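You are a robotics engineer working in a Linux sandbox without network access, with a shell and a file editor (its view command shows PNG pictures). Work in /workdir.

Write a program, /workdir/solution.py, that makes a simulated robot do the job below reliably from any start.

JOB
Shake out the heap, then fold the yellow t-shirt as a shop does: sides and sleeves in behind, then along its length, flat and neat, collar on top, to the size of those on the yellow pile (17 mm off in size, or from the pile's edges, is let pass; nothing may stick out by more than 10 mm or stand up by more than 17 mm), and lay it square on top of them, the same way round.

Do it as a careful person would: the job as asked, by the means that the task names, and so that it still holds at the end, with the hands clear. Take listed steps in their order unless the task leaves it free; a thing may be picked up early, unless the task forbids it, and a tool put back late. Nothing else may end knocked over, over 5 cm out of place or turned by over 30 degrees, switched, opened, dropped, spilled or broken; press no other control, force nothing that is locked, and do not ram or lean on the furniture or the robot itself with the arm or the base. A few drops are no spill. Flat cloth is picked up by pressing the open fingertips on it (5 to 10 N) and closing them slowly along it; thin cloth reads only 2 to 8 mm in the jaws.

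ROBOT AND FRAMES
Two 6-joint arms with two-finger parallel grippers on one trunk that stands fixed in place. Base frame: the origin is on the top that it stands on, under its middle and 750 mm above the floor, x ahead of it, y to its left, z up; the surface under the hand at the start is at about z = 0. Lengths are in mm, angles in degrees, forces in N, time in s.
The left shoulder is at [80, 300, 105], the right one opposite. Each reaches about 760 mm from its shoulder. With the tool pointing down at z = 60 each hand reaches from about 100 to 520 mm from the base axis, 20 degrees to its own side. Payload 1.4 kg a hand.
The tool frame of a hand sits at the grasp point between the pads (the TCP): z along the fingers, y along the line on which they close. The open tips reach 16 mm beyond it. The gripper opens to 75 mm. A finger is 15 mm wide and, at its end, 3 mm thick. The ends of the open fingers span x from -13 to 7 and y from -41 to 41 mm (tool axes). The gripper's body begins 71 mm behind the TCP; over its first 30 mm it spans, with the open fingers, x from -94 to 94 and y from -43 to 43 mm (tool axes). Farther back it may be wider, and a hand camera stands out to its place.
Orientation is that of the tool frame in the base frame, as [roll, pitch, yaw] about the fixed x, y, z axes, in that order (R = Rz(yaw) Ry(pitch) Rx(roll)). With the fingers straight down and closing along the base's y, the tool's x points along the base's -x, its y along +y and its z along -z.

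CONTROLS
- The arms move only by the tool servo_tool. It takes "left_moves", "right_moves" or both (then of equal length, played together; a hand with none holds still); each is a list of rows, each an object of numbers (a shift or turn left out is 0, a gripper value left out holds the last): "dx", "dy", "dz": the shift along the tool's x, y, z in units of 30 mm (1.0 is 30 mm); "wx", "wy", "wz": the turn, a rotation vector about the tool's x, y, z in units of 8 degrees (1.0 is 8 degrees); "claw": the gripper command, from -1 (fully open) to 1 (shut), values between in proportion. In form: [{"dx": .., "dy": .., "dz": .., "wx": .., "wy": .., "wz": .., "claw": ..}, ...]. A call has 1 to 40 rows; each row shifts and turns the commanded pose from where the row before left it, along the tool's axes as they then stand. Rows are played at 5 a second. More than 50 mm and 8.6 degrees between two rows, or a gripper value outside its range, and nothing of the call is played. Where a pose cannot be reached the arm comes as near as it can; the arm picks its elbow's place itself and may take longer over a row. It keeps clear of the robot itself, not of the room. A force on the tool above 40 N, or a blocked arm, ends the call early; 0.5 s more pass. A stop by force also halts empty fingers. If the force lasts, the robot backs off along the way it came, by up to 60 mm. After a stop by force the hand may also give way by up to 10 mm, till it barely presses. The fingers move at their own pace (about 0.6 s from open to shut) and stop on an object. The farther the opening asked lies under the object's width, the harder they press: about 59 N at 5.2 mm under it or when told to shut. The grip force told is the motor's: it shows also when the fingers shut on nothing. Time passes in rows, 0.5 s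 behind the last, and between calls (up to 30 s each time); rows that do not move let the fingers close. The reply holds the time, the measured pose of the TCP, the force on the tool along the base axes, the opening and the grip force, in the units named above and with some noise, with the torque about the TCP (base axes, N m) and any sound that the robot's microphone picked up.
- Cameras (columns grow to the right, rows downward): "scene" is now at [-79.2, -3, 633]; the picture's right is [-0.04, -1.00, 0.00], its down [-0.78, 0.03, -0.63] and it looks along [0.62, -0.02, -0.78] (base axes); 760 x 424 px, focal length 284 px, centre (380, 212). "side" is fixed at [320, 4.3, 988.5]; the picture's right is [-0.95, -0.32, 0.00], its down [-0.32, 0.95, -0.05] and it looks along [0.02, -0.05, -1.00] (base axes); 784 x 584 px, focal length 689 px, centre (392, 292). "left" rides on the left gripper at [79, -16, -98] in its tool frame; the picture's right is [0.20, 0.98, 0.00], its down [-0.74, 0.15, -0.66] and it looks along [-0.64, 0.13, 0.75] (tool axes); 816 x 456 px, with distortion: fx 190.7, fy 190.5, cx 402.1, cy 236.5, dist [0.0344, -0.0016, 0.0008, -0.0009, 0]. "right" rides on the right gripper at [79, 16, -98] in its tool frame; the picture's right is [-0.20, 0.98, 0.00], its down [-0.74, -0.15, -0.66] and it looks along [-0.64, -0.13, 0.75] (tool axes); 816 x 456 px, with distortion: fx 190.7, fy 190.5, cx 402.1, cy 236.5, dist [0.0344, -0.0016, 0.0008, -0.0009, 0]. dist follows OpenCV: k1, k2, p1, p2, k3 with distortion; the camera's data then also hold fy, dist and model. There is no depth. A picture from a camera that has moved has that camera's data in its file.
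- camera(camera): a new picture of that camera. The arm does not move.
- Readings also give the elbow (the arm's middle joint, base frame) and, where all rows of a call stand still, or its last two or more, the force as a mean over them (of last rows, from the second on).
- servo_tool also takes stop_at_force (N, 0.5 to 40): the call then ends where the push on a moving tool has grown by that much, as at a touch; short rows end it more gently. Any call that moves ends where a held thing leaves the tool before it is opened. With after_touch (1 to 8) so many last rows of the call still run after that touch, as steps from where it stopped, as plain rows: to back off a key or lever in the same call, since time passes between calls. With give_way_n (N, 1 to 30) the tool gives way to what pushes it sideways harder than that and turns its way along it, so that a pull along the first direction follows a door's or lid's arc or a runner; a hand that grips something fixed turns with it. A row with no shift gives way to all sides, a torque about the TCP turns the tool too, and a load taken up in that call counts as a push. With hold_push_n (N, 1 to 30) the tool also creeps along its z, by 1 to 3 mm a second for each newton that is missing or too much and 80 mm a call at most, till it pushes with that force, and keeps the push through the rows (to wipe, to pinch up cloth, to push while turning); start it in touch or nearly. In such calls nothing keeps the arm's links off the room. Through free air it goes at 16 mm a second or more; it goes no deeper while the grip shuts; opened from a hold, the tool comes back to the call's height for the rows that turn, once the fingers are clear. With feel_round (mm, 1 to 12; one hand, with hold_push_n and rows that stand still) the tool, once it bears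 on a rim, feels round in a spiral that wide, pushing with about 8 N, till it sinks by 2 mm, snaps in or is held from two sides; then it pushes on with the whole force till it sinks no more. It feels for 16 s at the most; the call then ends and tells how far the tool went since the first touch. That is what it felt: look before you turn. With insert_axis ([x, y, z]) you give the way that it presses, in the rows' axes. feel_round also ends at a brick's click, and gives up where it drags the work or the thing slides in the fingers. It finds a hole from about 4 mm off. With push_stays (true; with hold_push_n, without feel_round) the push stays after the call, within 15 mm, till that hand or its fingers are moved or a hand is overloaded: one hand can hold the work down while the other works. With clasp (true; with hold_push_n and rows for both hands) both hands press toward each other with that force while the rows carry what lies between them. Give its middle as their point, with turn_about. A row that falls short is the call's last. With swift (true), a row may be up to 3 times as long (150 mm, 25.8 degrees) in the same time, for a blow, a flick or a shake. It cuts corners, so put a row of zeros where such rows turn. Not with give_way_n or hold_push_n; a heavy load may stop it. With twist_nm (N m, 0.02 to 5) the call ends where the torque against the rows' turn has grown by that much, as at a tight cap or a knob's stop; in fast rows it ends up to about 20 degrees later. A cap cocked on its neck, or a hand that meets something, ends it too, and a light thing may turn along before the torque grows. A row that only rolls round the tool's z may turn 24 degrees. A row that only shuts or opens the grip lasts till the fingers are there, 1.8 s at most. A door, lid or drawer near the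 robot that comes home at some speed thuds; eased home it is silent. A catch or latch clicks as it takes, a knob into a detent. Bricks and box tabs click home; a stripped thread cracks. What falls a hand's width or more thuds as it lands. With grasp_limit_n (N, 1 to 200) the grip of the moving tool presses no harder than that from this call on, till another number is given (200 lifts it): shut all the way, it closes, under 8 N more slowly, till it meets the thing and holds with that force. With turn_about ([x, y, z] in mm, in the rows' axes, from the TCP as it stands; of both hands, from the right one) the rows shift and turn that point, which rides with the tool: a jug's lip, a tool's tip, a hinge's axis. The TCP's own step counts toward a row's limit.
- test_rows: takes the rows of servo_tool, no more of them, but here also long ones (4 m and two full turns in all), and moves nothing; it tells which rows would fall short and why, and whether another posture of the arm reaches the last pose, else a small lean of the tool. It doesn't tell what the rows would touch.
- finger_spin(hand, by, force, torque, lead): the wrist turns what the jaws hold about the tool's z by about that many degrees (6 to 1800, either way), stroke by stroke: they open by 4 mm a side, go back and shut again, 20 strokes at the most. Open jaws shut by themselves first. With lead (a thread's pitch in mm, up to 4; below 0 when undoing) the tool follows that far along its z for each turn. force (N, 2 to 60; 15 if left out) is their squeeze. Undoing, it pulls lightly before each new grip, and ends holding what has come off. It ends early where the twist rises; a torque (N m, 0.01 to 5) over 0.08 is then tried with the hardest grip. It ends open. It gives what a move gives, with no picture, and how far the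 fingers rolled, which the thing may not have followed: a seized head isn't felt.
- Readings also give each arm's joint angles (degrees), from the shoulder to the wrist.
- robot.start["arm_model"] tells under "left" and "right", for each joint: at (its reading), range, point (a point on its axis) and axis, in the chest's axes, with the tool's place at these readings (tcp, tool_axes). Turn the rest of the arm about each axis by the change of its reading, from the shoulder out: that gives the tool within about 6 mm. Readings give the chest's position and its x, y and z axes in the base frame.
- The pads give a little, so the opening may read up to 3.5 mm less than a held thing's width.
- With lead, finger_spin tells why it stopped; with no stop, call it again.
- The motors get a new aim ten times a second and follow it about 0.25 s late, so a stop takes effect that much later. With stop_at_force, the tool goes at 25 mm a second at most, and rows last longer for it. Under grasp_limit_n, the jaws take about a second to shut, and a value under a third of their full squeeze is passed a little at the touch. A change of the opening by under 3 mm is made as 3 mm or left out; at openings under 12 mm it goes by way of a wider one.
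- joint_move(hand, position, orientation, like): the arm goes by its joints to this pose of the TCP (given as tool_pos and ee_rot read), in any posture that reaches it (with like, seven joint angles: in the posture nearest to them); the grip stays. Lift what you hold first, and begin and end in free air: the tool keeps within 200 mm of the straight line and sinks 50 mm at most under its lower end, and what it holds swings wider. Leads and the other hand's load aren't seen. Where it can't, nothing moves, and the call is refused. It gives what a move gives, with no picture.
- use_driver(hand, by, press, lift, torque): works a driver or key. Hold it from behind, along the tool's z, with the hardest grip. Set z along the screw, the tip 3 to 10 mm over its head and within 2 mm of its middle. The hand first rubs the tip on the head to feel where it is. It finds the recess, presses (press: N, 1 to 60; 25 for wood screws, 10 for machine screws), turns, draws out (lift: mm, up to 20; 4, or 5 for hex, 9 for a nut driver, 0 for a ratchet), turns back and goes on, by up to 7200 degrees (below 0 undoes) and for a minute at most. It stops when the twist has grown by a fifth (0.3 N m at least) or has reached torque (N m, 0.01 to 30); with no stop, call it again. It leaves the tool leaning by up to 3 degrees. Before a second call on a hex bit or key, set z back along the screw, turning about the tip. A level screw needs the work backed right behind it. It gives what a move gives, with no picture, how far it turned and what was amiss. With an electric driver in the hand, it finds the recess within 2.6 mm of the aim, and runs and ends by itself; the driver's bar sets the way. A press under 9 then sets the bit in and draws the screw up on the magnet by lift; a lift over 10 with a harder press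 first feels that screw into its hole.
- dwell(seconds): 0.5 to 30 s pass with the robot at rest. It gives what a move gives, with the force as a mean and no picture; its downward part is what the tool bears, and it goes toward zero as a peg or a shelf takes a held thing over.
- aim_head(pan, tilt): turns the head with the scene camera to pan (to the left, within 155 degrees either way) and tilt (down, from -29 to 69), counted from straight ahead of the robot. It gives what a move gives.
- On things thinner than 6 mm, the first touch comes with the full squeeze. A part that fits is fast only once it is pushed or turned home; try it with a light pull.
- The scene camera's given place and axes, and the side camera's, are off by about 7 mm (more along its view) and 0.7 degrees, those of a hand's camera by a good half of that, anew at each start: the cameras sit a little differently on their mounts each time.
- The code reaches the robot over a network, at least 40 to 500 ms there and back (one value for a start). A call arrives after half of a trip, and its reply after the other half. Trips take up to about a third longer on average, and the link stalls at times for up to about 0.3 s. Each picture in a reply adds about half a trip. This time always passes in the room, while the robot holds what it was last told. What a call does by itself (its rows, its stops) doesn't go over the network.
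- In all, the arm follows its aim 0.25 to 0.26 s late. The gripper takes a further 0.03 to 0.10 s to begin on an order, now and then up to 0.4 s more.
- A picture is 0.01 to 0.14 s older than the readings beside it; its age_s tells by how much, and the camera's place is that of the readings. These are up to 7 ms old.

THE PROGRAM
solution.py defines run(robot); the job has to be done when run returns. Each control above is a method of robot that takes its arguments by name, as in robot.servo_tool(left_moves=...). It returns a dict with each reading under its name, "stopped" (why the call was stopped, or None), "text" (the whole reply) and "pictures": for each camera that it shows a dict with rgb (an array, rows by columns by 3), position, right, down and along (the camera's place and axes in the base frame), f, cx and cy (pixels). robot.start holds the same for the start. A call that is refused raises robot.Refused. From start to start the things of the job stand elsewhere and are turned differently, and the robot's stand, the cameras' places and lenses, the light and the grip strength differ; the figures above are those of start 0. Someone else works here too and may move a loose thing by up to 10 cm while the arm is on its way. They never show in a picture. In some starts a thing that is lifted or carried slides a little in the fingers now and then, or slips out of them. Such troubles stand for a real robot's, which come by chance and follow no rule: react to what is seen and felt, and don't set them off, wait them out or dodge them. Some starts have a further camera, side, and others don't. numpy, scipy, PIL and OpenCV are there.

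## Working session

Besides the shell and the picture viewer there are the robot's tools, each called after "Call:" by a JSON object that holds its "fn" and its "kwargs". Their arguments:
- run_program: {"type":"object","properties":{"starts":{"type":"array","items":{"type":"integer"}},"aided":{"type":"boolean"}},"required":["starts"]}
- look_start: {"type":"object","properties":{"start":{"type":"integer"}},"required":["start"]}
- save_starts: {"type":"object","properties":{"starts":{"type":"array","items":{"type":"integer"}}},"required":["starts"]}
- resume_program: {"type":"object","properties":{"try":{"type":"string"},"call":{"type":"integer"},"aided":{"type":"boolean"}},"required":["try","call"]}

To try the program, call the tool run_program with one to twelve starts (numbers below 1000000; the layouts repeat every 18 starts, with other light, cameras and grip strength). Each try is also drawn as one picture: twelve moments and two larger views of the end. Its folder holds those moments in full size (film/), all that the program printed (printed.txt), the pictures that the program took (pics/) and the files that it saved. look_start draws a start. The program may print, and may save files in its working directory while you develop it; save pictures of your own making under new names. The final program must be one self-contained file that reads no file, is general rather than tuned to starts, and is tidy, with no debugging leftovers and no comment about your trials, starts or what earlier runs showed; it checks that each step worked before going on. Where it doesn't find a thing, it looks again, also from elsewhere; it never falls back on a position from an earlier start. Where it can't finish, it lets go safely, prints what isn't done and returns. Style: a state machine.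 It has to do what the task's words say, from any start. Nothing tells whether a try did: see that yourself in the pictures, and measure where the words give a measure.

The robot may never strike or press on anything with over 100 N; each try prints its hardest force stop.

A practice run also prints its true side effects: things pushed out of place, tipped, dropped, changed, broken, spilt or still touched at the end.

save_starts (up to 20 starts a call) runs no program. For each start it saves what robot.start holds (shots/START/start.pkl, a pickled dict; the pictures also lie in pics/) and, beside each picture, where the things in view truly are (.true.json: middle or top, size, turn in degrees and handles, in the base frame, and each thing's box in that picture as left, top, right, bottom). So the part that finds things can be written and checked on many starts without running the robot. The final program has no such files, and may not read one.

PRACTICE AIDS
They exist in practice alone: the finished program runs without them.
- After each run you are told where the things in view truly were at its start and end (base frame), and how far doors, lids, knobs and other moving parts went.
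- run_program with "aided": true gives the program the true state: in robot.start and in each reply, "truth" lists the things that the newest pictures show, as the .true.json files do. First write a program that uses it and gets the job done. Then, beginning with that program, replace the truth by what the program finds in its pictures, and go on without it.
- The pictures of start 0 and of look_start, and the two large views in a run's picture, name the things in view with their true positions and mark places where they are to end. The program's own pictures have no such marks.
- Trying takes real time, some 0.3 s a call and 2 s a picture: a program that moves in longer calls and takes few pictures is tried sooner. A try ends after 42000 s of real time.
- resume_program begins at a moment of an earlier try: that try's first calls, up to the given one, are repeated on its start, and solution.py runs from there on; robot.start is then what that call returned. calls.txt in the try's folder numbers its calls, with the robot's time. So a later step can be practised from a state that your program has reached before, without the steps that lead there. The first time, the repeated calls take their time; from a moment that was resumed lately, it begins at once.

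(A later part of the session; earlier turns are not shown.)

```bash
cd /workdir && wc -l src/*.py devx.py solution.py && cat solution.py && cat src/a_arm.py src/b_motion.py
```

```text
  136 src/a_arm.py
  247 src/b_motion.py
  238 src/c_vision.py
  260 src/d_skills.py
  354 src/e_job.py
   79 devx.py
    6 solution.py
 1320 total
exec(open('/workdir/devx.py').read())
@guarded
def run(robot):
    j=resumed(robot); j.max_troubles=1; j.stop_at='return_tray'
    j.offset={'left':np.array([-18.,-3]),'right':np.array([-10.,2])}; j.far_offset={'left':np.array([-6.,6]),'right':np.array([-12.,2])}
    j.shirt=Frame((135,0),2.5); j.go('fold_length')
"""Shakes out a heaped t-shirt, folds it as a shop does and lays it on the pile of folded ones."""
import cv2
import numpy as np
from scipy import ndimage, optimize
from scipy.spatial.transform import Rotation

# ------------------------------------------------------------------ geometry

UP = np.array([0.0, 0.0, 1.0])


def unit(v):
    v = np.asarray(v, float)
    return v / np.maximum(np.linalg.norm(v, axis=-1, keepdims=True), 1e-9)


def direction(degrees):
    return np.array([np.cos(np.radians(degrees)), np.sin(np.radians(degrees))])


def bearing(v):
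    return float(np.degrees(np.arctan2(v[1], v[0])))


def wrap(degrees):
    return (degrees + 180.0) % 360.0 - 180.0


def at(xy, z):
    return np.array([xy[0], xy[1], z], float)


def turn2(degrees):
    c, s = direction(degrees)
    return np.array([[c, -s], [s, c]])


def rotation(vectors):
    """Rotation matrices for an array of rotation vectors in degrees."""
    vectors = np.asarray(vectors, float)
    return Rotation.from_rotvec(vectors.reshape(-1, 3), degrees=True).as_matrix().reshape(vectors.shape + (3,))


def rotation_vector(matrices):
    return Rotation.from_matrix(matrices).as_rotvec(degrees=True)


def attitude(heading, lean=0.0, toward=None):
    """A hand's attitude: the swing of its fingertips from straight down (x, y), and its heading.

    The fingers close across the heading, and the hand's camera rides behind it."""
    return np.append(lean * direction(heading if toward is None else toward), heading)


def tool_frame(swing, heading):
    nil = np.zeros_like(swing[..., 0])
    lean = rotation(np.stack([swing[..., 1], -swing[..., 0], nil], -1))
    return lean @ (rotation(np.asarray(heading)[..., None] * UP) * [-1, 1, -1])


def attitude_of(frame):
    z = frame[:, 2]
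    swing = unit(z[:2]) * np.degrees(np.arccos(np.clip(-z[2], -1, 1)))
    return np.append(swing, bearing(-tool_frame(swing, 0.0).T[0] @ frame[:, :2] * [-1, -1]))


# ------------------------------------------------------------------ the arms

HANDS = ("left", "right")
SIDE = {"left": 1.0, "right": -1.0}
OTHER = {"left": "right", "right": "left"}
UPPER_ARM, FOREARM, FOREARM_BEND, WRIST, HAND, HAND_OFFSET = 264.0, 252.2, 13.8, 74.0, 166.3, 44.0
JOINT_RANGE = np.array([[-148, 148], [-88, 118], [2, 175], [-88, 88], [-88, 88], [-118, 118]], float)
TIP = 16.0
# Balls (x, y, z, radius) that cover the gripper and its camera, in the left tool's frame.
HAND_BALLS = np.array([[-4, 0, 8, 10], [-8, 53, -36, 11], [-12, -52, -28, 14], [-82, 46, -57, 11],
                       [-85, -51, -60, 12], [-45, 0, -140, 30], [90, -20, -103, 10], [29, -10, -120, 8]], float)
# Radii of the balls on the wrist, its motor, the forearm's end, the forearm, the elbow and the upper arm.
ARM_RADII = np.array([41, 41, 56, 30, 46, 62, 43, 43], float)
BALL_RADII = np.concatenate([HAND_BALLS[:, 3], ARM_RADII])


def shoulder(hand):
    return np.array([60.0, 300.0 * SIDE[hand], 105.0])


def solve_arm(hand, pos, rot):
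    """For arrays of tool poses: the room left to the joint limits, and the balls that cover the arm."""
    x, z = rot[..., 0], rot[..., 2]
    base = shoulder(hand)
    wrist = pos - HAND * z - HAND_OFFSET * x
    w = wrist - base
    out = unit(w * [1, 1, 0])
    across = np.stack([-out[..., 1], out[..., 0], out[..., 2]], -1)
    pitch = np.arctan2((z * out).sum(-1), z[..., 2])
    pitch = np.where(pitch < -np.pi / 2, pitch + 2 * np.pi, pitch)
    sin, cos = np.sin(pitch)[..., None], np.cos(pitch)[..., None]
    r = (w * out).sum(-1) - 20.0 - WRIST * sin[..., 0]
    h = w[..., 2] - WRIST * cos[..., 0]
    span = np.hypot(r, h)
    bend = np.arccos(np.clip((span ** 2 - UPPER_ARM ** 2 - FOREARM ** 2) / (2 * UPPER_ARM * FOREARM), -1, 1))
    lift = np.arctan2(r, h) - np.arctan2(FOREARM * np.sin(bend), UPPER_ARM + FOREARM * np.cos(bend))
    unrolled = cos * out - sin * UP
    roll = np.arctan2((np.cross(unrolled, x) * z).sum(-1), (unrolled * x).sum(-1))
    joints = np.degrees(np.stack([np.arctan2(out[..., 1], out[..., 0]), lift, bend, pitch - lift - bend,
                                  np.arcsin(np.clip((z * across).sum(-1), -1, 1)), roll], -1))
    joints += [0, 0, FOREARM_BEND, -FOREARM_BEND, 0, 0]
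    slack = np.minimum(joints - JOINT_RANGE[:, 0], JOINT_RANGE[:, 1] - joints).min(-1)
    slack = np.minimum(slack, (UPPER_ARM + FOREARM - span) / 2)
    root = base + 20.0 * out
    elbow = root + UPPER_ARM * (np.sin(lift)[..., None] * out + np.cos(lift)[..., None] * UP)
    knuckle = wrist - WRIST * (sin * out + cos * UP)
    local = HAND_BALLS[:, :3] * [1, SIDE[hand], 1]
    on_hand = pos[..., None, :] + local @ np.swapaxes(rot, -1, -2)
    on_arm = np.stack([wrist, wrist - 62 * unrolled, knuckle, (2 * knuckle + elbow) / 3, (knuckle + 2 * elbow) / 3,
                       elbow, (2 * elbow + root) / 3, (elbow + 2 * root) / 3], -2)
    return slack, np.concatenate([on_hand, on_arm], -2)


def body_gap(hand, balls):
    """Distance of an arm from the head's post, the arms' bases and plates, and its own upper arm."""
    n = len(HAND_BALLS)
    x, y, z = balls[..., 0], balls[..., 1], balls[..., 2]
    post = np.minimum(np.hypot(x + 0.3 * z, y) - 34, np.sqrt(x * x + y * y + np.maximum(z - 71, 0) ** 2) - 48)
    ahead, above = (x - 60) ** 2, np.maximum(z - 95, 0) ** 2
    plates = np.sqrt(ahead + np.maximum(abs(abs(y) - 300) - 87, 0) ** 2 + z * z) - 68
    other = np.sqrt(ahead + (y + 300 * SIDE[hand]) ** 2 + above) - 73
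    own = np.sqrt(ahead + (y - 300 * SIDE[hand]) ** 2 + above) - 73
    gap = (np.minimum(post, other) - BALL_RADII).min(-1)
    gap = np.minimum(gap, (np.minimum(own, plates) - BALL_RADII)[..., :n + 3].min(-1))
    return np.minimum(gap, ball_gap(balls[..., :n, :], balls[..., -3:, :], BALL_RADII[:n], BALL_RADII[-3:]))


def ball_gap(a, b, radii_a=BALL_RADII, radii_b=BALL_RADII):
    square = (a * a).sum(-1)[..., :, None] + (b * b).sum(-1)[..., None, :] - 2 * a @ np.swapaxes(b, -1, -2)
    return (np.sqrt(np.maximum(square, 0)) - radii_a[:, None] - radii_b).min((-1, -2))


# ------------------------------------------------------------------ moving

OPEN_GAP = 75.0
EXTRA_LEAN = np.arange(-30.0, 116.0, 5.0)
EXTRA_TWIST = np.arange(-48.0, 49.0, 8.0)
SLACK_WANTED, GAP_WANTED = 7.0, 18.0
DETOURS = ((130.0, 20.0), (200.0, 60.0), (60.0, 110.0))


class Trouble(Exception):
    """A step did not work; the state machine looks afresh."""


class Goal:
    """Where a hand is to be at the end of a leg. What is None stays; a firm attitude is not to be bent."""

    def __init__(self, pos=None, att=None, gap=None, firm=False, by=(0.0, 0.0, 0.0)):
        self.pos, self.att, self.gap, self.firm, self.by = pos, att, gap, firm, by

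    def pose_from(self, pos, att):
        return (pos if self.pos is None else self.pos) + self.by, att if self.att is None else self.att


class Leg:
    """A straight piece of a move, for one or both hands, at so many mm a row. A free leg may take a detour."""

    def __init__(self, goals, pace=46.0, rows=1, free=False):
        self.goals, self.pace, self.rows, self.free = goals, pace, rows, free


def radial(hand, pos):
    return unit(np.asarray(pos)[..., :2] - shoulder(hand)[:2])


def rows_needed(track, pace):
    """For each step of a track, the share of a row that its shift or its turn takes."""
    frames = tool_frame(track[:, 3:5], track[:, 5])
    turns = np.linalg.norm(rotation_vector(np.swapaxes(frames[:-1], 1, 2) @ frames[1:]), axis=1)
    return np.maximum(np.linalg.norm(np.diff(track[:, :3], axis=0), axis=1) / pace, turns / 8.3)


class Arms:
    """Plans and plays moves in the base frame, and keeps track of the commanded poses."""

    def __init__(self, robot):
        self.robot = robot
        self.reading = robot.start
        self.pos, self.att = {}, {}
        self.gap = {hand: OPEN_GAP if self.opening(hand) > 20 else 0.0 for hand in HANDS}
        self.walls = []
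        for hand in HANDS:
            self.adopt_reading(hand)

    def tcp(self, hand):
        return np.array(self.reading[hand + "_tool_pos"], float)

    def frame(self, hand):
        return Rotation.from_euler("xyz", self.reading[hand + "_ee_rot"], degrees=True).as_matrix()

    def opening(self, hand):
        return self.reading[hand + "_finger_gap"]

    def balls(self, hand):
        return solve_arm(hand, self.tcp(hand), self.frame(hand))[1]

    def adopt_reading(self, hand):
        self.pos[hand], self.att[hand] = self.tcp(hand), attitude_of(self.frame(hand))

    def strain(self, hand, pos, frame, other=None):
        """How far poses fall short of the wanted room to the joint limits, the robot and the room; 0 is fine."""
        slack, balls = solve_arm(hand, pos, frame)
        gap = body_gap(hand, balls)
        if other is not None:
            gap = np.minimum(gap, ball_gap(balls, other))
        gap = np.minimum(gap, (balls[..., 3:, 2] - BALL_RADII[3:]).min(-1))
        for normal, offset in self.walls:
            gap = np.minimum(gap, (offset - balls[..., :2] @ normal - BALL_RADII).min(-1))
        return np.maximum(np.maximum((SLACK_WANTED - slack) / SLACK_WANTED, (GAP_WANTED - gap) / GAP_WANTED), 0)

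    def leaned_clear(self, hand, pos, att, way):
        """The attitude with the least lean added in a direction that leaves the arm clear."""
        leans = np.arange(0, 120, 2.5)
        swings = att[:2] + leans[:, None] * way
        strain = self.strain(hand, pos, tool_frame(swings, np.full(len(leans), att[2])))
        return np.append(swings[np.argmin(strain + 2e-3 * leans)], att[2])

    def goal(self, hand, pos, heading=None, lean=0.0, gap=None, aside=0.0):
        """A goal at which the hand leans along its heading, by default away from its shoulder, as far as it must."""
        heading = bearing(radial(hand, pos)) if heading is None else heading
        att = attitude(heading, lean) + at(aside * direction(heading + 90), 0.0)
        return Goal(pos, self.leaned_clear(hand, pos, att, direction(heading)), gap)

    def stance(self, wishes, play=45.0):
        """For hands that are to pinch at (place, heading): the nearest clear attitudes with level fingertips."""
        turns, leans = (a.ravel() for a in np.meshgrid(np.linspace(-play, play, 19), np.arange(-10.0, 51.0, 5.0)))
        options = []
        for hand, (xy, heading) in wishes.items():
            atts = np.array([attitude(heading + turn, lean) for turn, lean in zip(turns, leans)])
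            frames = tool_frame(atts[:, :2], atts[:, 2])
            strain = np.max([self.strain(hand, at(xy, z), frames) for z in (TIP, 55.0)], 0)
            cost = 12 * strain + 12 * strain ** 2 + (turns / 30) ** 2 + (leans / 30) ** 2
            best = np.argsort(cost)[:70]
            options.append((atts[best], cost[best], solve_arm(hand, at(xy, TIP), frames[best])[1]))
        if len(options) == 1:
            return dict(zip(wishes, options[0][0]))
        (atts, cost, balls), (other_atts, other_cost, other_balls) = options
        crowding = np.maximum(1.4 - ball_gap(balls[:, None], other_balls) / GAP_WANTED, 0)
        total = cost[:, None] + other_cost + 12 * crowding + 12 * crowding ** 2
        first, second = np.unravel_index(total.argmin(), total.shape)
        return dict(zip(wishes, (atts[first], other_atts[second])))

    def sample(self, legs, start):
        """Cuts legs into short steps: for each hand the positions, the attitudes wished and their firmness."""
        hands = [hand for hand in HANDS if any(hand in leg.goals for leg in legs)]
        track = {hand: [np.concatenate([*start[hand], [1.0]])] for hand in hands}
        ends = []
        for leg in legs:
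            last, new = {hand: track[hand][-1] for hand in hands}, {}
            for hand in hands:
                goal = leg.goals.get(hand, Goal(firm=last[hand][6] > 0))
                new[hand] = np.concatenate([*goal.pose_from(last[hand][:3], last[hand][3:6]), [float(goal.firm)]])
                if not goal.firm:
                    new[hand][3:6] = self.leaned_clear(hand, new[hand][:3], new[hand][3:6], radial(hand, new[hand]))
                was, now = (bearing(radial(hand, row[:3])) for row in (last[hand], new[hand]))
                new[hand][5] = last[hand][5] + wrap(now - was) + wrap(new[hand][5] - now) - wrap(last[hand][5] - was)
            steps = int(max(max(np.linalg.norm(new[hand][:3] - last[hand][:3]) / 14,
                                np.linalg.norm(new[hand][3:6] - last[hand][3:6]) / 7) for hand in hands)) + 1
            for hand in hands:
                rows = np.linspace(last[hand], new[hand], steps + 1)[1:]
                rows[:-1, 6] = min(last[hand][6], new[hand][6]) if len(ends) else 0.0
                track[hand].extend(rows)
            ends.append(len(track[hands[0]]) - 1)
        return {hand: np.array(rows) for hand, rows in track.items()}, ends

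    def ease(self, hand, track, other):
        """Leans and twists the hand along a track, as little as will keep the arm clear."""
        pos, att = track[:, :3], track[:, 3:6]
        if self.strain(hand, pos, tool_frame(att[:, :2], att[:, 2]), other)[1:].max() == 0:
            return att
        out = radial(hand, pos)
        swing = att[:, None, None, :2] + EXTRA_LEAN[:, None, None] * out[:, None, None, :]
        frames = tool_frame(swing, att[:, None, None, 2] + EXTRA_TWIST).astype(np.float32)
        strain = self.strain(hand, pos[:, None, None, :], frames, None if other is None else other[:, None, None])
        bent = (EXTRA_LEAN[:, None] / 40) ** 2 + (EXTRA_TWIST / 25) ** 2
        cost = 40 * strain + 60 * strain ** 2 + bent * (1 + 3000 * track[:, 6, None, None])
        total, moves = cost[0] + 1e6 * bent, []
        shifts = [(i, j) for i in (0, -1, 1) for j in (0, -1, 1)]
        for step_cost in cost[1:]:
            padded = np.pad(total, 1, constant_values=1e12)
            options = np.stack([padded[1 + i:1 + i + bent.shape[0], 1 + j:1 + j + bent.shape[1]]
                                + 0.3 * (abs(i) + abs(j)) for i, j in shifts])
            moves.append(options.argmin(0))
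            total = options.min(0) + step_cost
        cells = [np.array(np.unravel_index(total.argmin(), total.shape))]
        for move in moves[::-1]:
            cells.append(cells[-1] + shifts[move[tuple(cells[-1])]])
        cells = np.array(cells[::-1])
        extra = np.stack([EXTRA_LEAN[cells[:, 0]], EXTRA_TWIST[cells[:, 1]]], -1)
        loose = np.flatnonzero(track[:-1, 6] == 0)
        extra[loose] = (extra[loose - 1] + 2 * extra[loose] + extra[loose + 1]) / 4
        return att + np.column_stack([extra[:, :1] * out, extra[:, 1]])

    def plan(self, legs, start=None):
        """Returns the tracks of the hands that move, the steps at which the legs end, and the worst strain."""
        start = start or {hand: (self.pos[hand], self.att[hand]) for hand in HANDS}
        tracks, ends = self.sample(legs, start)

        def arm_along(hand):
            if hand not in tracks:
                pos, att = start[hand]
                return np.repeat(solve_arm(hand, pos, tool_frame(att[:2], att[2]))[1][None], ends[-1] + 1, 0)
            track = tracks[hand]
            return solve_arm(hand, track[:, :3], tool_frame(track[:, 3:5], track[:, 5]))[1]

        for order, hand in enumerate(tracks):
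            other = None if order == 0 and len(tracks) == 2 else arm_along(OTHER[hand])
            tracks[hand][:, 3:6] = self.ease(hand, tracks[hand], other)
        worst = 0.0
        for hand, track in tracks.items():
            strain = self.strain(hand, track[:, :3], tool_frame(track[:, 3:5], track[:, 5]), arm_along(OTHER[hand]))
            worst = max(worst, float(np.where(strain > strain[0], strain, np.minimum(strain, 0.9))[1:].max()))
        return tracks, ends, worst

    def with_detours(self, legs, ahead, above):
        """The legs with a waypoint put into each free one, ahead of and above its end that is nearer the arm's base."""
        places, result = {hand: (self.pos[hand], self.att[hand]) for hand in HANDS}, []
        for leg in legs:
            ends = {hand: goal.pose_from(*places[hand]) for hand, goal in leg.goals.items()}
            if leg.free:
                nearer = {hand: min(places[hand], end, key=lambda pose: np.linalg.norm(pose[0] - shoulder(hand)))
                          for hand, end in ends.items()}
                result.append(Leg({hand: Goal(pos + [ahead, 0, above], att) for hand, (pos, att) in nearer.items()}))
            result.append(leg)
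            places.update(ends)
        return result

    def move(self, legs, **options):
        tracks, ends, strain = self.plan(legs)
        direct = legs
        for detour in DETOURS if any(leg.free for leg in legs) else ():
            if strain > 0.6:
                longer = self.with_detours(direct, *detour)
                plan = self.plan(longer)
                if plan[2] < strain:
                    legs, (tracks, ends, strain) = longer, plan
        if strain > 1.3:
            raise Trouble("no clear way for the arm")
        rows = {hand: [] for hand in tracks}
        first = 0
        for leg, last in zip(legs, ends):
            effort = np.max([rows_needed(track[first:last + 1], leg.pace) for track in tracks.values()], 0)
            clock = np.concatenate([[0], np.cumsum(effort + 1e-6)])
            count = max(leg.rows, int(np.ceil(clock[-1] - 1e-3)))
            for hand, track in tracks.items():
                goal = leg.goals.get(hand, Goal())
                gaps = np.linspace(self.gap[hand], self.gap[hand] if goal.gap is None else goal.gap, count + 1)[1:]
                for moment, gap in zip(np.linspace(0, clock[-1], count + 1)[1:], gaps):
                    pose = np.array([np.interp(moment, clock, track[first:last + 1, k]) for k in range(6)])
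                    rows[hand].append(self.row_to(hand, pose[:3], pose[3:], gap))
            first = last
        self.play(rows, **options)

    def row_to(self, hand, pos, att, gap):
        frame = tool_frame(self.att[hand][:2], self.att[hand][2])
        shift = frame.T @ (pos - self.pos[hand]) / 30.0
        turn = rotation_vector(frame.T @ tool_frame(att[:2], att[2])) / 8.0
        self.pos[hand], self.att[hand], self.gap[hand] = pos, att, gap
        values = [*shift, *turn, 1.0 - 2.0 * gap / OPEN_GAP]
        return {key: float(value) for key, value in zip(("dx", "dy", "dz", "wx", "wy", "wz", "claw"), values)}

    def play(self, rows, **options):
        count = len(next(iter(rows.values())))
        for first in range(0, count, 40):
            moves = {hand + "_moves": part[first:first + 40] for hand, part in rows.items()}
            self.reading = self.robot.servo_tool(**moves, **options)
            if self.reading["stopped"]:
                break
        pressing = {hand: self.pos[hand][2] < self.tcp(hand)[2] and self.pos[hand][2] < 70 for hand in rows}
        astray = [hand for hand in rows
                  if np.linalg.norm(self.tcp(hand) - self.pos[hand]) > (45 if pressing[hand] else 28)]
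        if self.reading["stopped"] or astray:
            for hand in rows:
                self.adopt_reading(hand)
                self.gap[hand] = self.opening(hand) if self.opening(hand) > 18 else 0.0
            raise Trouble("a move ended short of its goal")
```

```bash
cd /workdir && cat src/c_vision.py
```

```text
# ------------------------------------------------------------------ seeing

PILE_TOP, RIM_TOP, TRAY_MARGIN = 46.0, 22.0, 25.0


class Frame:
    """A place on the table with a heading: u runs along the heading, v to its left."""

    def __init__(self, origin, heading=0.0):
        self.origin, self.heading = np.array(origin[:2], float), float(heading)

    def place(self, uv):
        return self.origin + np.asarray(uv, float) @ turn2(self.heading).T

    def local(self, xy):
        return (np.asarray(xy, float)[..., :2] - self.origin) @ turn2(self.heading)

    def point(self, u, v, z):
        return at(self.place([u, v]), z)

    def moved(self, u, v, turn=0.0):
        return Frame(self.place([u, v]), self.heading + turn)

    def box(self, half_length, half_width):
        return self.place(np.array([[1, 1], [1, -1], [-1, -1], [-1, 1]]) * [half_length, half_width])


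def raster(first, second, step):
    return np.stack(np.meshgrid(np.arange(*first, step), np.arange(*second, step), indexing="ij"), -1)


def raised(xy, z):
    return np.concatenate([xy, np.broadcast_to(z, xy.shape[:-1])[..., None]], -1)


def pieces(mask, least=1):
    """The connected pieces of a mask, the largest first."""
    labels, _ = ndimage.label(mask)
    sizes = np.bincount(labels.ravel())[1:]
    return [labels == k + 1 for k in np.argsort(-sizes)[:8] if sizes[k] >= least]


class View:
    """A picture, sorted by colour into yellow cloth (with its print), wood and dark things."""

    def __init__(self, picture):
        self.picture = picture
        self.position = np.array(picture["position"], float)
        self.axes = np.array([picture["right"], picture["down"], picture["along"]], float)
        rgb = cv2.GaussianBlur(picture["rgb"][..., :3].astype(np.float32), (0, 0), 0.7) + 6
        warmth, redness = np.log(rgb[..., 0] / rgb[..., 2]), np.log(rgb[..., 0] / rgb[..., 1])
        self.light = rgb.mean(-1)
        vivid = warmth[warmth > 0.85]
        level = np.clip(np.median(vivid) - 0.33, 0.6, 0.9) if vivid.size > 300 else 0.72
        yellow = ndimage.binary_opening((warmth > level) & (redness < 0.6 * warmth), np.ones((2, 2)))
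        self.wood = (warmth > level - 0.55) & (warmth < level - 0.1) & (redness < 0.3 * warmth + 0.04)
        if yellow.any():
            sheen = (warmth > level - 0.24) & (redness > np.median(redness[yellow]) - 0.09) & (redness < 0.6 * warmth)
            yellow = ndimage.binary_dilation(yellow, iterations=4, mask=sheen)
        self.dark = (warmth < level - 0.45) & (self.light < 0.8 * np.median(self.light[self.wood | yellow]))
        self.ink = ((warmth < level - 1.15) | (redness > np.maximum(0.6, 0.75 * warmth))) & (self.light > 20)
        holes, _ = ndimage.label(ndimage.binary_fill_holes(yellow) & ~yellow)
        self.print = np.isin(holes, np.setdiff1d(holes[self.ink], 0))
        self.cloth = yellow | self.print

    def pixels(self, points):
        p = self.picture
        x, y, z = np.moveaxis((points - self.position) @ self.axes.T, -1, 0)
        x, y = x / np.maximum(z, 1e-3), y / np.maximum(z, 1e-3)
        k1, k2, p1, p2, k3 = p["dist"] if p.get("dist") is not None else np.zeros(5)
        r2 = np.minimum(x * x + y * y, 9.0)
        scale = 1 + r2 * (k1 + r2 * (k2 + r2 * k3))
        u = p["cx"] + p["f"] * (x * scale + 2 * p1 * x * y + p2 * (r2 + 2 * x * x))
        v = p["cy"] + (p.get("fy") or p["f"]) * (y * scale + p1 * (r2 + 2 * y * y) + 2 * p2 * x * y)
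        return np.where((z > 1)[..., None], np.clip(np.stack([u, v], -1) - 0.5, -9e3, 9e3), -9e3).astype(np.float32)

    def sample(self, image, points):
        pixels = self.pixels(points).reshape(len(points), -1, 2)
        return cv2.remap(image.astype(np.float32), pixels, None, cv2.INTER_LINEAR).reshape(points.shape[:-1])

    def shows(self, mask, points):
        return self.sample(mask, points) > 0.5

    def covers(self, points):
        return self.shows(np.ones_like(self.light), points)

    def ignore(self, points):
        """Takes no cloth from the part of the picture that these points span."""
        if ((points - self.position) @ self.axes[2]).min() > 20:
            spanned = np.zeros(self.light.shape, np.uint8)
            cv2.fillConvexPoly(spanned, cv2.convexHull(np.round(self.pixels(points)).astype(np.int32)), 1)
            self.cloth, self.print = self.cloth & (spanned == 0), self.print & (spanned == 0)


class Shape:
    """A silhouette as a mask on a raster, with ways to measure its outline."""

    def __init__(self, mask, grid, marked=None):
        self.mask, self.grid = mask, grid
        self.step = grid[1, 0, 0] - grid[0, 0, 0]
        self.points = grid[mask]
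        self.area = len(self.points) * self.step ** 2
        self.marks = grid[mask & marked] if marked is not None else grid[:0, 0]
        self.print_area = len(self.marks) * self.step ** 2

    def extent(self, axis):
        return self.points[:, axis].min(), self.points[:, axis].max()

    def tip(self, way, depth=4.0):
        """The point that lies farthest in a direction."""
        along = self.points @ unit(way)
        outer = self.points[along > along.max() - depth]
        middle = outer[np.argmin(np.linalg.norm(outer - np.median(outer, 0), axis=1))]
        return middle + (along.max() - middle @ unit(way)) * unit(way)

    def core(self):
        """The middle of the part that lies deepest inside."""
        depth = ndimage.distance_transform_edt(np.pad(self.mask, 1))[1:-1, 1:-1]
        return self.grid[pieces(depth > 0.6 * depth.max())[0]].mean(0)

    def inward(self, point, reach=45.0):
        """The direction from a point of the outline into the cloth near it."""
        return unit(self.points[np.linalg.norm(self.points - point, axis=1) < reach].mean(0) - point)

    def border(self, axis, sign, low, high):
        """The outermost points along an axis, for the stretch of the other axis from low to high."""
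        mask, grid = (self.mask, self.grid) if axis == 1 else (self.mask.T, self.grid.swapaxes(0, 1))
        mask, grid = (mask[:, ::-1], grid[:, ::-1]) if sign > 0 else (mask, grid)
        lines = np.flatnonzero(mask.any(1) & (grid[:, 0, 1 - axis] >= low) & (grid[:, 0, 1 - axis] <= high))
        if len(lines) < 3:
            raise Trouble("an edge is not where it was expected")
        return grid[lines, mask[lines].argmax(1)] + sign * self.step / 2 * np.eye(2)[axis]

    def edge(self, axis, sign, low, high):
        """A straight edge: its place at the middle of the stretch, and its slope."""
        points = self.border(axis, sign, low, high)
        along, across = points[:, 1 - axis] - (low + high) / 2, points[:, axis]
        half = len(points) // 2
        slope = np.median((across[-half:] - across[:half]) / (along[-half:] - along[:half]))
        return float(np.median(across - slope * along)), float(slope)


class Drape(Shape):
    """The silhouette of cloth that hangs from a height, as v and z."""

    def __init__(self, mask, grid, marked, top):
        super().__init__(mask, grid, marked)
        self.top = top

    def depths(self, places):
        return np.array([self.top - self.points[abs(self.points[:, 0] - v) < 8, 1].min(initial=self.top) for v in places])


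def lying(view, frame, u_range, v_range, heights=(4.0,), step=2.0):
    """The largest piece of cloth in a part of a frame; of a thick thing, what shows at all the heights."""
    grid = raster(u_range, v_range, step)
    mask = np.all([view.shows(view.cloth, raised(frame.place(grid), z)) for z in heights], 0)
    found = pieces(mask, 3000 / step ** 2)
    if not found:
        raise Trouble("no cloth is seen on the table")
    return Shape(found[0], grid, view.shows(view.print, raised(frame.place(grid), max(heights))))


def hanging(view, frame, v_range, top):
    """The cloth that hangs in the upright plane u = 0 of a frame, as v and height."""
    grid = raster(v_range, (-40.0, top), 3.0)
    points = raised(frame.place(grid[..., :1] * [0, 1]), grid[..., 1])
    found = [piece for piece in pieces(view.shows(view.cloth, points), 400) if grid[piece][:, 1].max() > top - 90]
    if not found:
        raise Trouble("no cloth hangs from the hand")
    return Drape(found[0], grid, view.shows(view.print, points), top)


def table_edges(views):
    """The four edges of the table top, each as its outward normal and its distance from the origin."""
    grid = raster((-900.0, 900.0), (-900.0, 900.0), 6.0)
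    radius, floor = np.linalg.norm(grid, axis=-1), raised(grid, 0.0)
    seen = np.any([view.covers(floor) for view in views], 0) & (radius < 900)
    wood = ndimage.binary_opening(np.any([view.shows(view.wood, floor) for view in views], 0) & seen, np.ones((5, 5)))
    top = np.any([piece & (radius[piece].min() < 480) for piece in pieces(wood, 300)] + [radius < 20], 0)
    rim = top & ~ndimage.binary_erosion(top) & ndimage.binary_erosion(seen, iterations=3)
    if rim.sum() < 100:
        raise Trouble("the table top is not seen")

    def edge_along(heading):
        inner, outer = np.percentile(grid[top][::5] @ direction(heading), [93, 100])
        counts, bins = np.histogram(grid[rim] @ direction(heading), np.arange(inner, outer + 16, 4))
        counts = np.convolve(counts, [1, 1, 1], "same")
        return counts.max(), bins[counts.argmax()] + 5 if counts.max() > 25 else outer

    heading = max(np.arange(-60.0, 30.0), key=lambda angle: sum(edge_along(angle + 90 * k)[0] ** 2 for k in range(4)))
    return [(direction(heading + 90 * k), float(edge_along(heading + 90 * k)[1])) for k in range(4)]


class Folded:
    """A folded shirt: its frame (at its middle, heading from the collar to the fold), length and width."""

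    def __init__(self, view, frame, heights):
        for _ in range(3):
            shape = lying(view, frame, (-170, 170), (-150, 150), heights, 1.5)
            (near, far), (right, left) = shape.extent(0), shape.extent(1)
            middle = (left + right) / 2
            sides = [shape.edge(1, sign, 0.7 * near + 0.3 * far, 0.1 * near + 0.9 * far) for sign in (1, -1)]
            fold = shape.edge(0, 1, middle - 0.33 * (left - right), middle + 0.33 * (left - right))
            self.length, self.width = fold[0] - near, sides[0][0] - sides[1][0]
            turn = np.degrees(np.arctan((sides[0][1] + sides[1][1]) / 2))
            frame = frame.moved((fold[0] + near) / 2, (sides[0][0] + sides[1][0]) / 2, turn)
        self.frame, self.shape = frame, shape


class Spread:
    """A shirt that lies with its hem toward the robot: its frame (at the hem's middle), length and half width."""

    def __init__(self, view, frame, height=4.0):
        for _ in range(3):
            shape = lying(view, frame, (-70, 520), (-290, 290), (height,))
            hem = shape.edge(0, -1, -55, 55)[0]
            (left, left_slope), (right, right_slope) = (shape.edge(1, sign, hem + 40, hem + 220) for sign in (1, -1))
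            self.length, self.half = shape.extent(0)[1] - hem, (left - right) / 2
            turn = np.degrees(np.arctan((left_slope + right_slope) / 2))
            frame = frame.moved(hem + 130, (left + right) / 2, turn).moved(-130, 0)
        self.frame, self.shape = frame, lying(view, frame, (-70, 520), (-290, 290), (height,))


def pile_guess(view):
    """The rough frame of the yellow pile: the piece of cloth with a print on it and a dark tray round it."""
    grid = raster((0.0, 760.0), (-760.0, 760.0), 4.0)
    cloth = view.shows(view.cloth, raised(grid, PILE_TOP - 4)) & view.shows(view.cloth, raised(grid, RIM_TOP))
    dark, marked = view.shows(view.dark, raised(grid, RIM_TOP)), view.shows(view.print, raised(grid, PILE_TOP))
    for piece in pieces(cloth, 25000 / 16):
        away = ndimage.distance_transform_edt(~piece) * 4
        if dark[(away > 6) & (away < 18)].mean() > 0.3 and (piece & marked).sum() > 80:
            middle, _, angle = cv2.minAreaRect(grid[piece].astype(np.float32))
            fold_way = bearing(grid[piece & marked].mean(0) - middle)
            return Frame(middle, fold_way + wrap(4 * (angle - fold_way)) / 4)
    return None
```

```bash
cd /workdir && cat src/d_skills.py
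```

```text
# ------------------------------------------------------------------ skills

TOUCH, RIM_LEAN = 21.0, 16.0


class Spot:
    """A place to pinch, as the head's camera sees it, with the hand's attitude and opening."""

    def __init__(self, xy, att, gap):
        self.xy, self.att, self.gap = np.asarray(xy, float), att, gap


def facing(frame, hand, twist, forward, inward=0.0):
    """A hand's attitude in a frame: turned toward the other hand, its fingertips swung forward and inward."""
    return np.append(turn2(frame.heading) @ [forward, -SIDE[hand] * inward], frame.heading - SIDE[hand] * twist)


class Skills:
    """Looking, pinching, shaking, laying down and sliding the tray."""

    def __init__(self, robot):
        self.robot, self.arms = robot, Arms(robot)
        self.head = None
        self.work = Frame((0, 0))
        self.edges = []
        self.pile = self.pile_size = self.home = None
        self.offset = {hand: np.zeros(2) for hand in HANDS}

    # Looking

    def picture(self, camera):
        return View(self.robot.camera(camera=camera)["pictures"][camera])

    def look(self, pan, tilt):
        if self.head != (round(pan), tilt):
            self.head = (round(pan), tilt)
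            self.arms.reading = self.robot.aim_head(pan=self.head[0], tilt=tilt)
        return self.picture("scene")

    def look_at_shirt(self, tilt=57, aside=0):
        view = self.look(bearing(self.work.place([400, 0])) + aside, tilt)
        corners = self.pile.box(*self.pile_size / 2 + 12)
        view.ignore(np.concatenate([raised(corners, 0.0), raised(corners, PILE_TOP)]))
        return view

    def look_at_hanging(self, hands):
        middle = np.mean([self.arms.tcp(hand) for hand in hands], 0)
        return hanging(self.look_at_shirt(45), Frame(middle, self.work.heading), (-240.0, 240.0), middle[2])

    def room_on_table(self, xy):
        return min(offset - np.max(np.asarray(xy) @ normal) for normal, offset in self.edges)

    def behind_fingers(self, hand, view, points):
        frame, tcp = self.arms.frame(hand), self.arms.tcp(hand)
        eye, rays = (view.position - tcp) @ frame, (points - view.position) @ frame
        crossing = eye + rays * ((7.0 - eye[0]) / np.minimum(rays[..., 0], -1e-3))[..., None]
        out, back = abs(crossing[..., 1]) - self.arms.opening(hand) / 2, TIP - crossing[..., 2]
        return (back > -7) & (out < 9 + 0.8 * back) & ((out > -7 - 0.1 * back) | (back > 50))

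    def match(self, hand, scene, xy, heights):
        """Matches the cloth round a place in the hand's picture to the head's, and keeps the offset between them."""
        view, step, reach = self.picture(hand), 1.5, 22
        wide = raster(*[(-(40 + reach) * step, (40.5 + reach) * step)] * 2, step)
        near, shifts = wide[reach:-reach, reach:-reach], wide[40:-40, 40:-40]
        weight, seen, expected = np.exp(-(near ** 2).sum(-1) / (2 * 33.0 ** 2)), 1.0, 1.0
        for z in heights:
            points = raised(xy + self.offset[hand] + near, z)
            weight *= view.covers(points) & ~self.behind_fingers(hand, view, points)
            seen = np.minimum(seen, 2 * view.sample(view.cloth, points) - 1)
            expected = np.minimum(expected, 2 * scene.sample(scene.cloth, raised(xy + wide, z)) - 1)
        seen = seen * weight / max(weight.sum(), 1.0)
        score = cv2.matchTemplate(expected.astype(np.float32), seen.astype(np.float32), cv2.TM_CCORR)
        best = np.unravel_index(np.argmax(score - 0.05 * (shifts ** 2).sum(-1) / 20.0 ** 2), score.shape)
        if score[best] < 0.6 or abs(shifts[best]).max() > (reach - 1) * step:
            raise Trouble("the cloth is no longer where it was seen")
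        self.offset[hand] = self.offset[hand] - shifts[best]

    # Handling cloth

    def rest(self, hands=HANDS, high=False):
        x, z = (270.0, 400.0) if high else (330.0, 230.0)
        return Leg({hand: self.arms.goal(hand, np.array([x, SIDE[hand] * 320, z]), lean=30) for hand in hands}, free=True)

    def shifted(self, hands, by, gap=None):
        return {hand: Goal(by=by, gap=gap) for hand in hands}

    def abreast(self, u, half, z, lean):
        return Leg({hand: self.arms.goal(hand, self.work.point(u, SIDE[hand] * half, z), lean=lean) for hand in HANDS})

    def along_hem(self, u, half, z, lean, twist=90.0, **pace):
        """A leg for hands that hold the hem flat between their pads."""
        return Leg({hand: Goal(self.work.point(u, SIDE[hand] * half, z), facing(self.work, hand, twist, lean))
                    for hand in HANDS}, **pace)

    def over(self, spots, z, gap=None, **pace):
        return Leg({hand: Goal(at(spot.xy + self.offset[hand], z), spot.att, spot.gap if gap is None else gap, True)
                    for hand, spot in spots.items()}, **pace)

    def sight(self, spots, scene, hover, heights):
        """Brings the hands over their spots and has their cameras check them."""
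        self.arms.move([Leg({hand: Goal(at(spot.xy + self.offset[hand], hover + 45), spot.att, spot.gap)
                             for hand, spot in spots.items()}, free=True), self.over(spots, hover)])
        for hand, spot in spots.items():
            self.match(hand, scene, spot.xy, heights)

    def pinch(self, spots, scene, hover=48.0, heights=(4.0,)):
        """Presses the open fingertips down, undoes the slide that the soft arm makes in doing so, and shuts them."""
        arms = self.arms
        self.sight(spots, scene, hover, heights)
        give = {hand: np.linalg.norm(spot.xy - shoulder(hand)[:2]) / 20 - 2 for hand, spot in spots.items()}
        arms.move([self.over(spots, hover - 14, pace=22),
                   Leg({hand: Goal(at(spot.xy + self.offset[hand], TOUCH - give[hand]), firm=True)
                        for hand, spot in spots.items()}, pace=8)])
        arms.move([Leg({hand: Goal(by=(arms.pos[hand] - arms.tcp(hand)) * [1, 1, -1] - give[hand] * UP, firm=True)
                        for hand in spots}, pace=8),
                   Leg({hand: Goal(gap=0.0, firm=True) for hand in spots}, rows=2)])
        self.check_grip(spots)

    def take(self, find_spots, **options):
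        """Looks, pinches the spots that find_spots gives for the picture, and tries anew if that fails."""
        for tries_left in (2, 1, 0):
            scene = self.look_at_shirt()
            spots = find_spots(scene)
            try:
                self.pinch(spots, scene, **options)
                return spots
            except Trouble:
                if not tries_left:
                    raise
                self.arms.move(self.release(spots) + [self.rest(spots)])

    def spots(self, frame, wishes, gap, play=45.0):
        """The spots for hands that are to pinch at (u, v, heading) of a frame."""
        places = {hand: frame.place(wish[:2]) for hand, wish in wishes.items()}
        atts = self.arms.stance({hand: (places[hand] + self.offset[hand], frame.heading + wish[2])
                                 for hand, wish in wishes.items()}, play)
        return {hand: Spot(places[hand], atts[hand], gap) for hand in wishes}

    def tip_spot(self, hand, shape, way):
        """The spot at which the fingers straddle the tip of the cloth that points farthest in a direction."""
        tip = shape.tip(way)
        inward = shape.inward(tip)
        straight = bearing(radial(hand, self.work.place(tip))) - self.work.heading
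        heading = straight + np.clip(wrap(2 * (bearing(inward) - straight)) / 2, -45, 45)
        return self.spots(self.work, {hand: (*(tip + 14 * inward), heading)}, 42.0)

    def arcs(self, ends, bow):
        """The legs that turn pinched edges over, each on a bow from where it lies to its end, a place and attitude."""
        def on_bow(hand, angle):
            start, (end, att), share = at(self.arms.pos[hand], TIP), ends[hand], (1 - np.cos(angle)) / 2
            height = bow * np.linalg.norm(end[:2] - start[:2]) / 2
            return Goal(start + (end - start) * share + height * np.sin(angle) * UP,
                        self.arms.att[hand] + (att - self.arms.att[hand]) * share)

        return [Leg({hand: on_bow(hand, angle) for hand in ends}, pace=34) for angle in np.radians([25, 55, 90, 125, 155, 180])]

    def check_grip(self, hands):
        if min(self.arms.opening(hand) for hand in hands) < 0.7:
            raise Trouble("the fingers hold nothing")

    def release(self, hands, gap=30.0, rise=65.0, away=(0.0, 0.0)):
        return [Leg({hand: Goal(gap=gap) for hand in hands}), Leg({hand: Goal(by=at(away, rise)) for hand in hands})]

    def smooth_off(self, heading):
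        """The legs that let go of an edge which stands in the jaws, and stroke it over in a direction."""
        way = direction(heading)
        return [Leg(self.shifted(HANDS, at(9 * way, 0.0), 22.0), rows=2), Leg(self.shifted(HANDS, at(22 * way, 14.0)), pace=18),
                Leg(self.shifted(HANDS, 55 * UP))]

    def shake(self, hands, stroke=100.0, times=2):
        arms = self.arms
        tops = {hand: arms.pos[hand].copy() for hand in hands}
        arms.play({hand: [arms.row_to(hand, tops[hand] - drop * UP, arms.att[hand], 0.0)
                          for drop in (stroke, 0.0) * times] for hand in hands}, swift=True)
        self.check_grip(hands)

    def tauten(self, limit, step=20.0):
        """Parts the hands till the cloth between them pulls; returns half of its span."""
        def half(place):
            return (self.work.local(place("left"))[1] - self.work.local(place("right"))[1]) / 2

        def part(by):
            way = at(direction(self.work.heading + 90), 0.0)
            self.arms.move([Leg({hand: Goal(self.arms.pos[hand] + SIDE[hand] * by * way) for hand in HANDS})])

        while half(self.arms.pos.get) - half(self.arms.tcp) < 7 and half(self.arms.pos.get) < limit:
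            part(step)
        strain = half(self.arms.pos.get) - half(self.arms.tcp)
        if strain > 13:
            part(7 - strain)
        self.check_grip(HANDS)
        return half(self.arms.tcp)

    def let_go(self):
        """Lowers what is held to the middle of the table, opens the hands and withdraws them."""
        arms = self.arms
        aloft = [hand for hand in HANDS if arms.gap[hand] == 0 and arms.opening(hand) > 0.7 and arms.pos[hand][2] > 110]
        idle = [hand for hand in HANDS if hand not in aloft]
        steps = [lambda: self.release(idle) + [self.rest(idle)]] * bool(idle)
        if aloft:
            spread = 130.0 * (len(aloft) - 1)
            steps.append(lambda: [Leg({hand: arms.goal(hand, self.work.point(330, SIDE[hand] * spread, 150), lean=20)
                                       for hand in aloft})])
            steps.append(lambda: self.release(aloft) + [self.rest(aloft)])
        for legs in steps:
            try:
                arms.move(legs(), grasp_limit_n=200)
            except Trouble:
                arms.move([Leg({hand: Goal(gap=40.0) for hand in idle or aloft})])

    # The tray

    def find_pile(self):
        """Finds the bare pile: where it was last, or else anywhere on the table."""
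        self.arms.move([self.rest(high=True)])
        pans = [] if self.pile is None else [bearing(self.pile.origin + [80, 0])]
        for pan in pans + [-35, 0, 35, -70, 70]:
            view = self.look(pan, 54)
            guess = pile_guess(view)
            if guess is not None and view.covers(raised(guess.box(150, 125), RIM_TOP)).all():
                found = Folded(view, guess, (PILE_TOP - 6, RIM_TOP))
                self.pile = found.frame
                return view, found
        raise Trouble("the yellow pile is not seen")

    def rim_goal(self, pile, z, out=0.0, gap=None):
        place = pile.point(0, -self.pile_size[1] / 2 - TRAY_MARGIN - out, z)
        att = self.arms.goal("right", at(place, max(z, 70)), pile.heading, aside=RIM_LEAN).att
        return {"right": Goal(place, att, gap, z < 70)}

    def slide_tray(self, target):
        """Takes the tray by the middle of its right rim and slides it till the pile is at the target."""
        arms, pile = self.arms, Frame(self.pile.origin + self.offset["right"], self.pile.heading)
        arms.move([Leg(self.rim_goal(pile, 150, 10, 22.0)), Leg(self.rim_goal(pile, 66, 6))])
        view = self.picture("right")
        rim = pile.moved(0, -self.pile_size[1] / 2 - TRAY_MARGIN)
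        grid = raster((-90.0, 0.0), (-45.0, 45.0), 1.0)
        tray = pieces(view.shows(view.dark, raised(rim.place(grid), RIM_TOP)), 300)
        across = np.percentile(Shape(tray[0], grid).border(1, -1, -90, 0)[:, 1], 70) if tray else -np.inf
        if across < -40:
            raise Trouble("the tray's rim is not where it was seen")
        pile = pile.moved(0, across + 2)
        target = Frame(target.origin + pile.origin - self.pile.origin, target.heading)
        for aside in (0.0, -6.0, 6.0):
            arms.move([Leg(self.rim_goal(pile, 50, 6 + aside)), Leg(self.rim_goal(pile, 25, 6 + aside), pace=9)])
            if arms.tcp("right")[2] < 33:
                pile, target = pile.moved(0, -aside), target.moved(0, -aside)
                break
            arms.move([Leg(self.shifted(["right"], 28 * UP))])
        else:
            raise Trouble("the fingers do not get down round the tray's rim")
        arms.move([Leg(self.rim_goal(pile, 25, 0, 0.0), rows=2)], grasp_limit_n=25)
        self.check_grip(["right"])
        self.home = self.home or self.pile
        arms.move([Leg(self.rim_goal(target, 26), pace=18)])
        arms.move([Leg(self.rim_goal(target, 26, 2, 16.0)), Leg(self.rim_goal(target, 60, 10), pace=20),
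                   Leg(self.rim_goal(target, 150, 20))], grasp_limit_n=200)
        self.pile = Frame(target.origin - pile.origin + self.pile.origin, target.heading)
```

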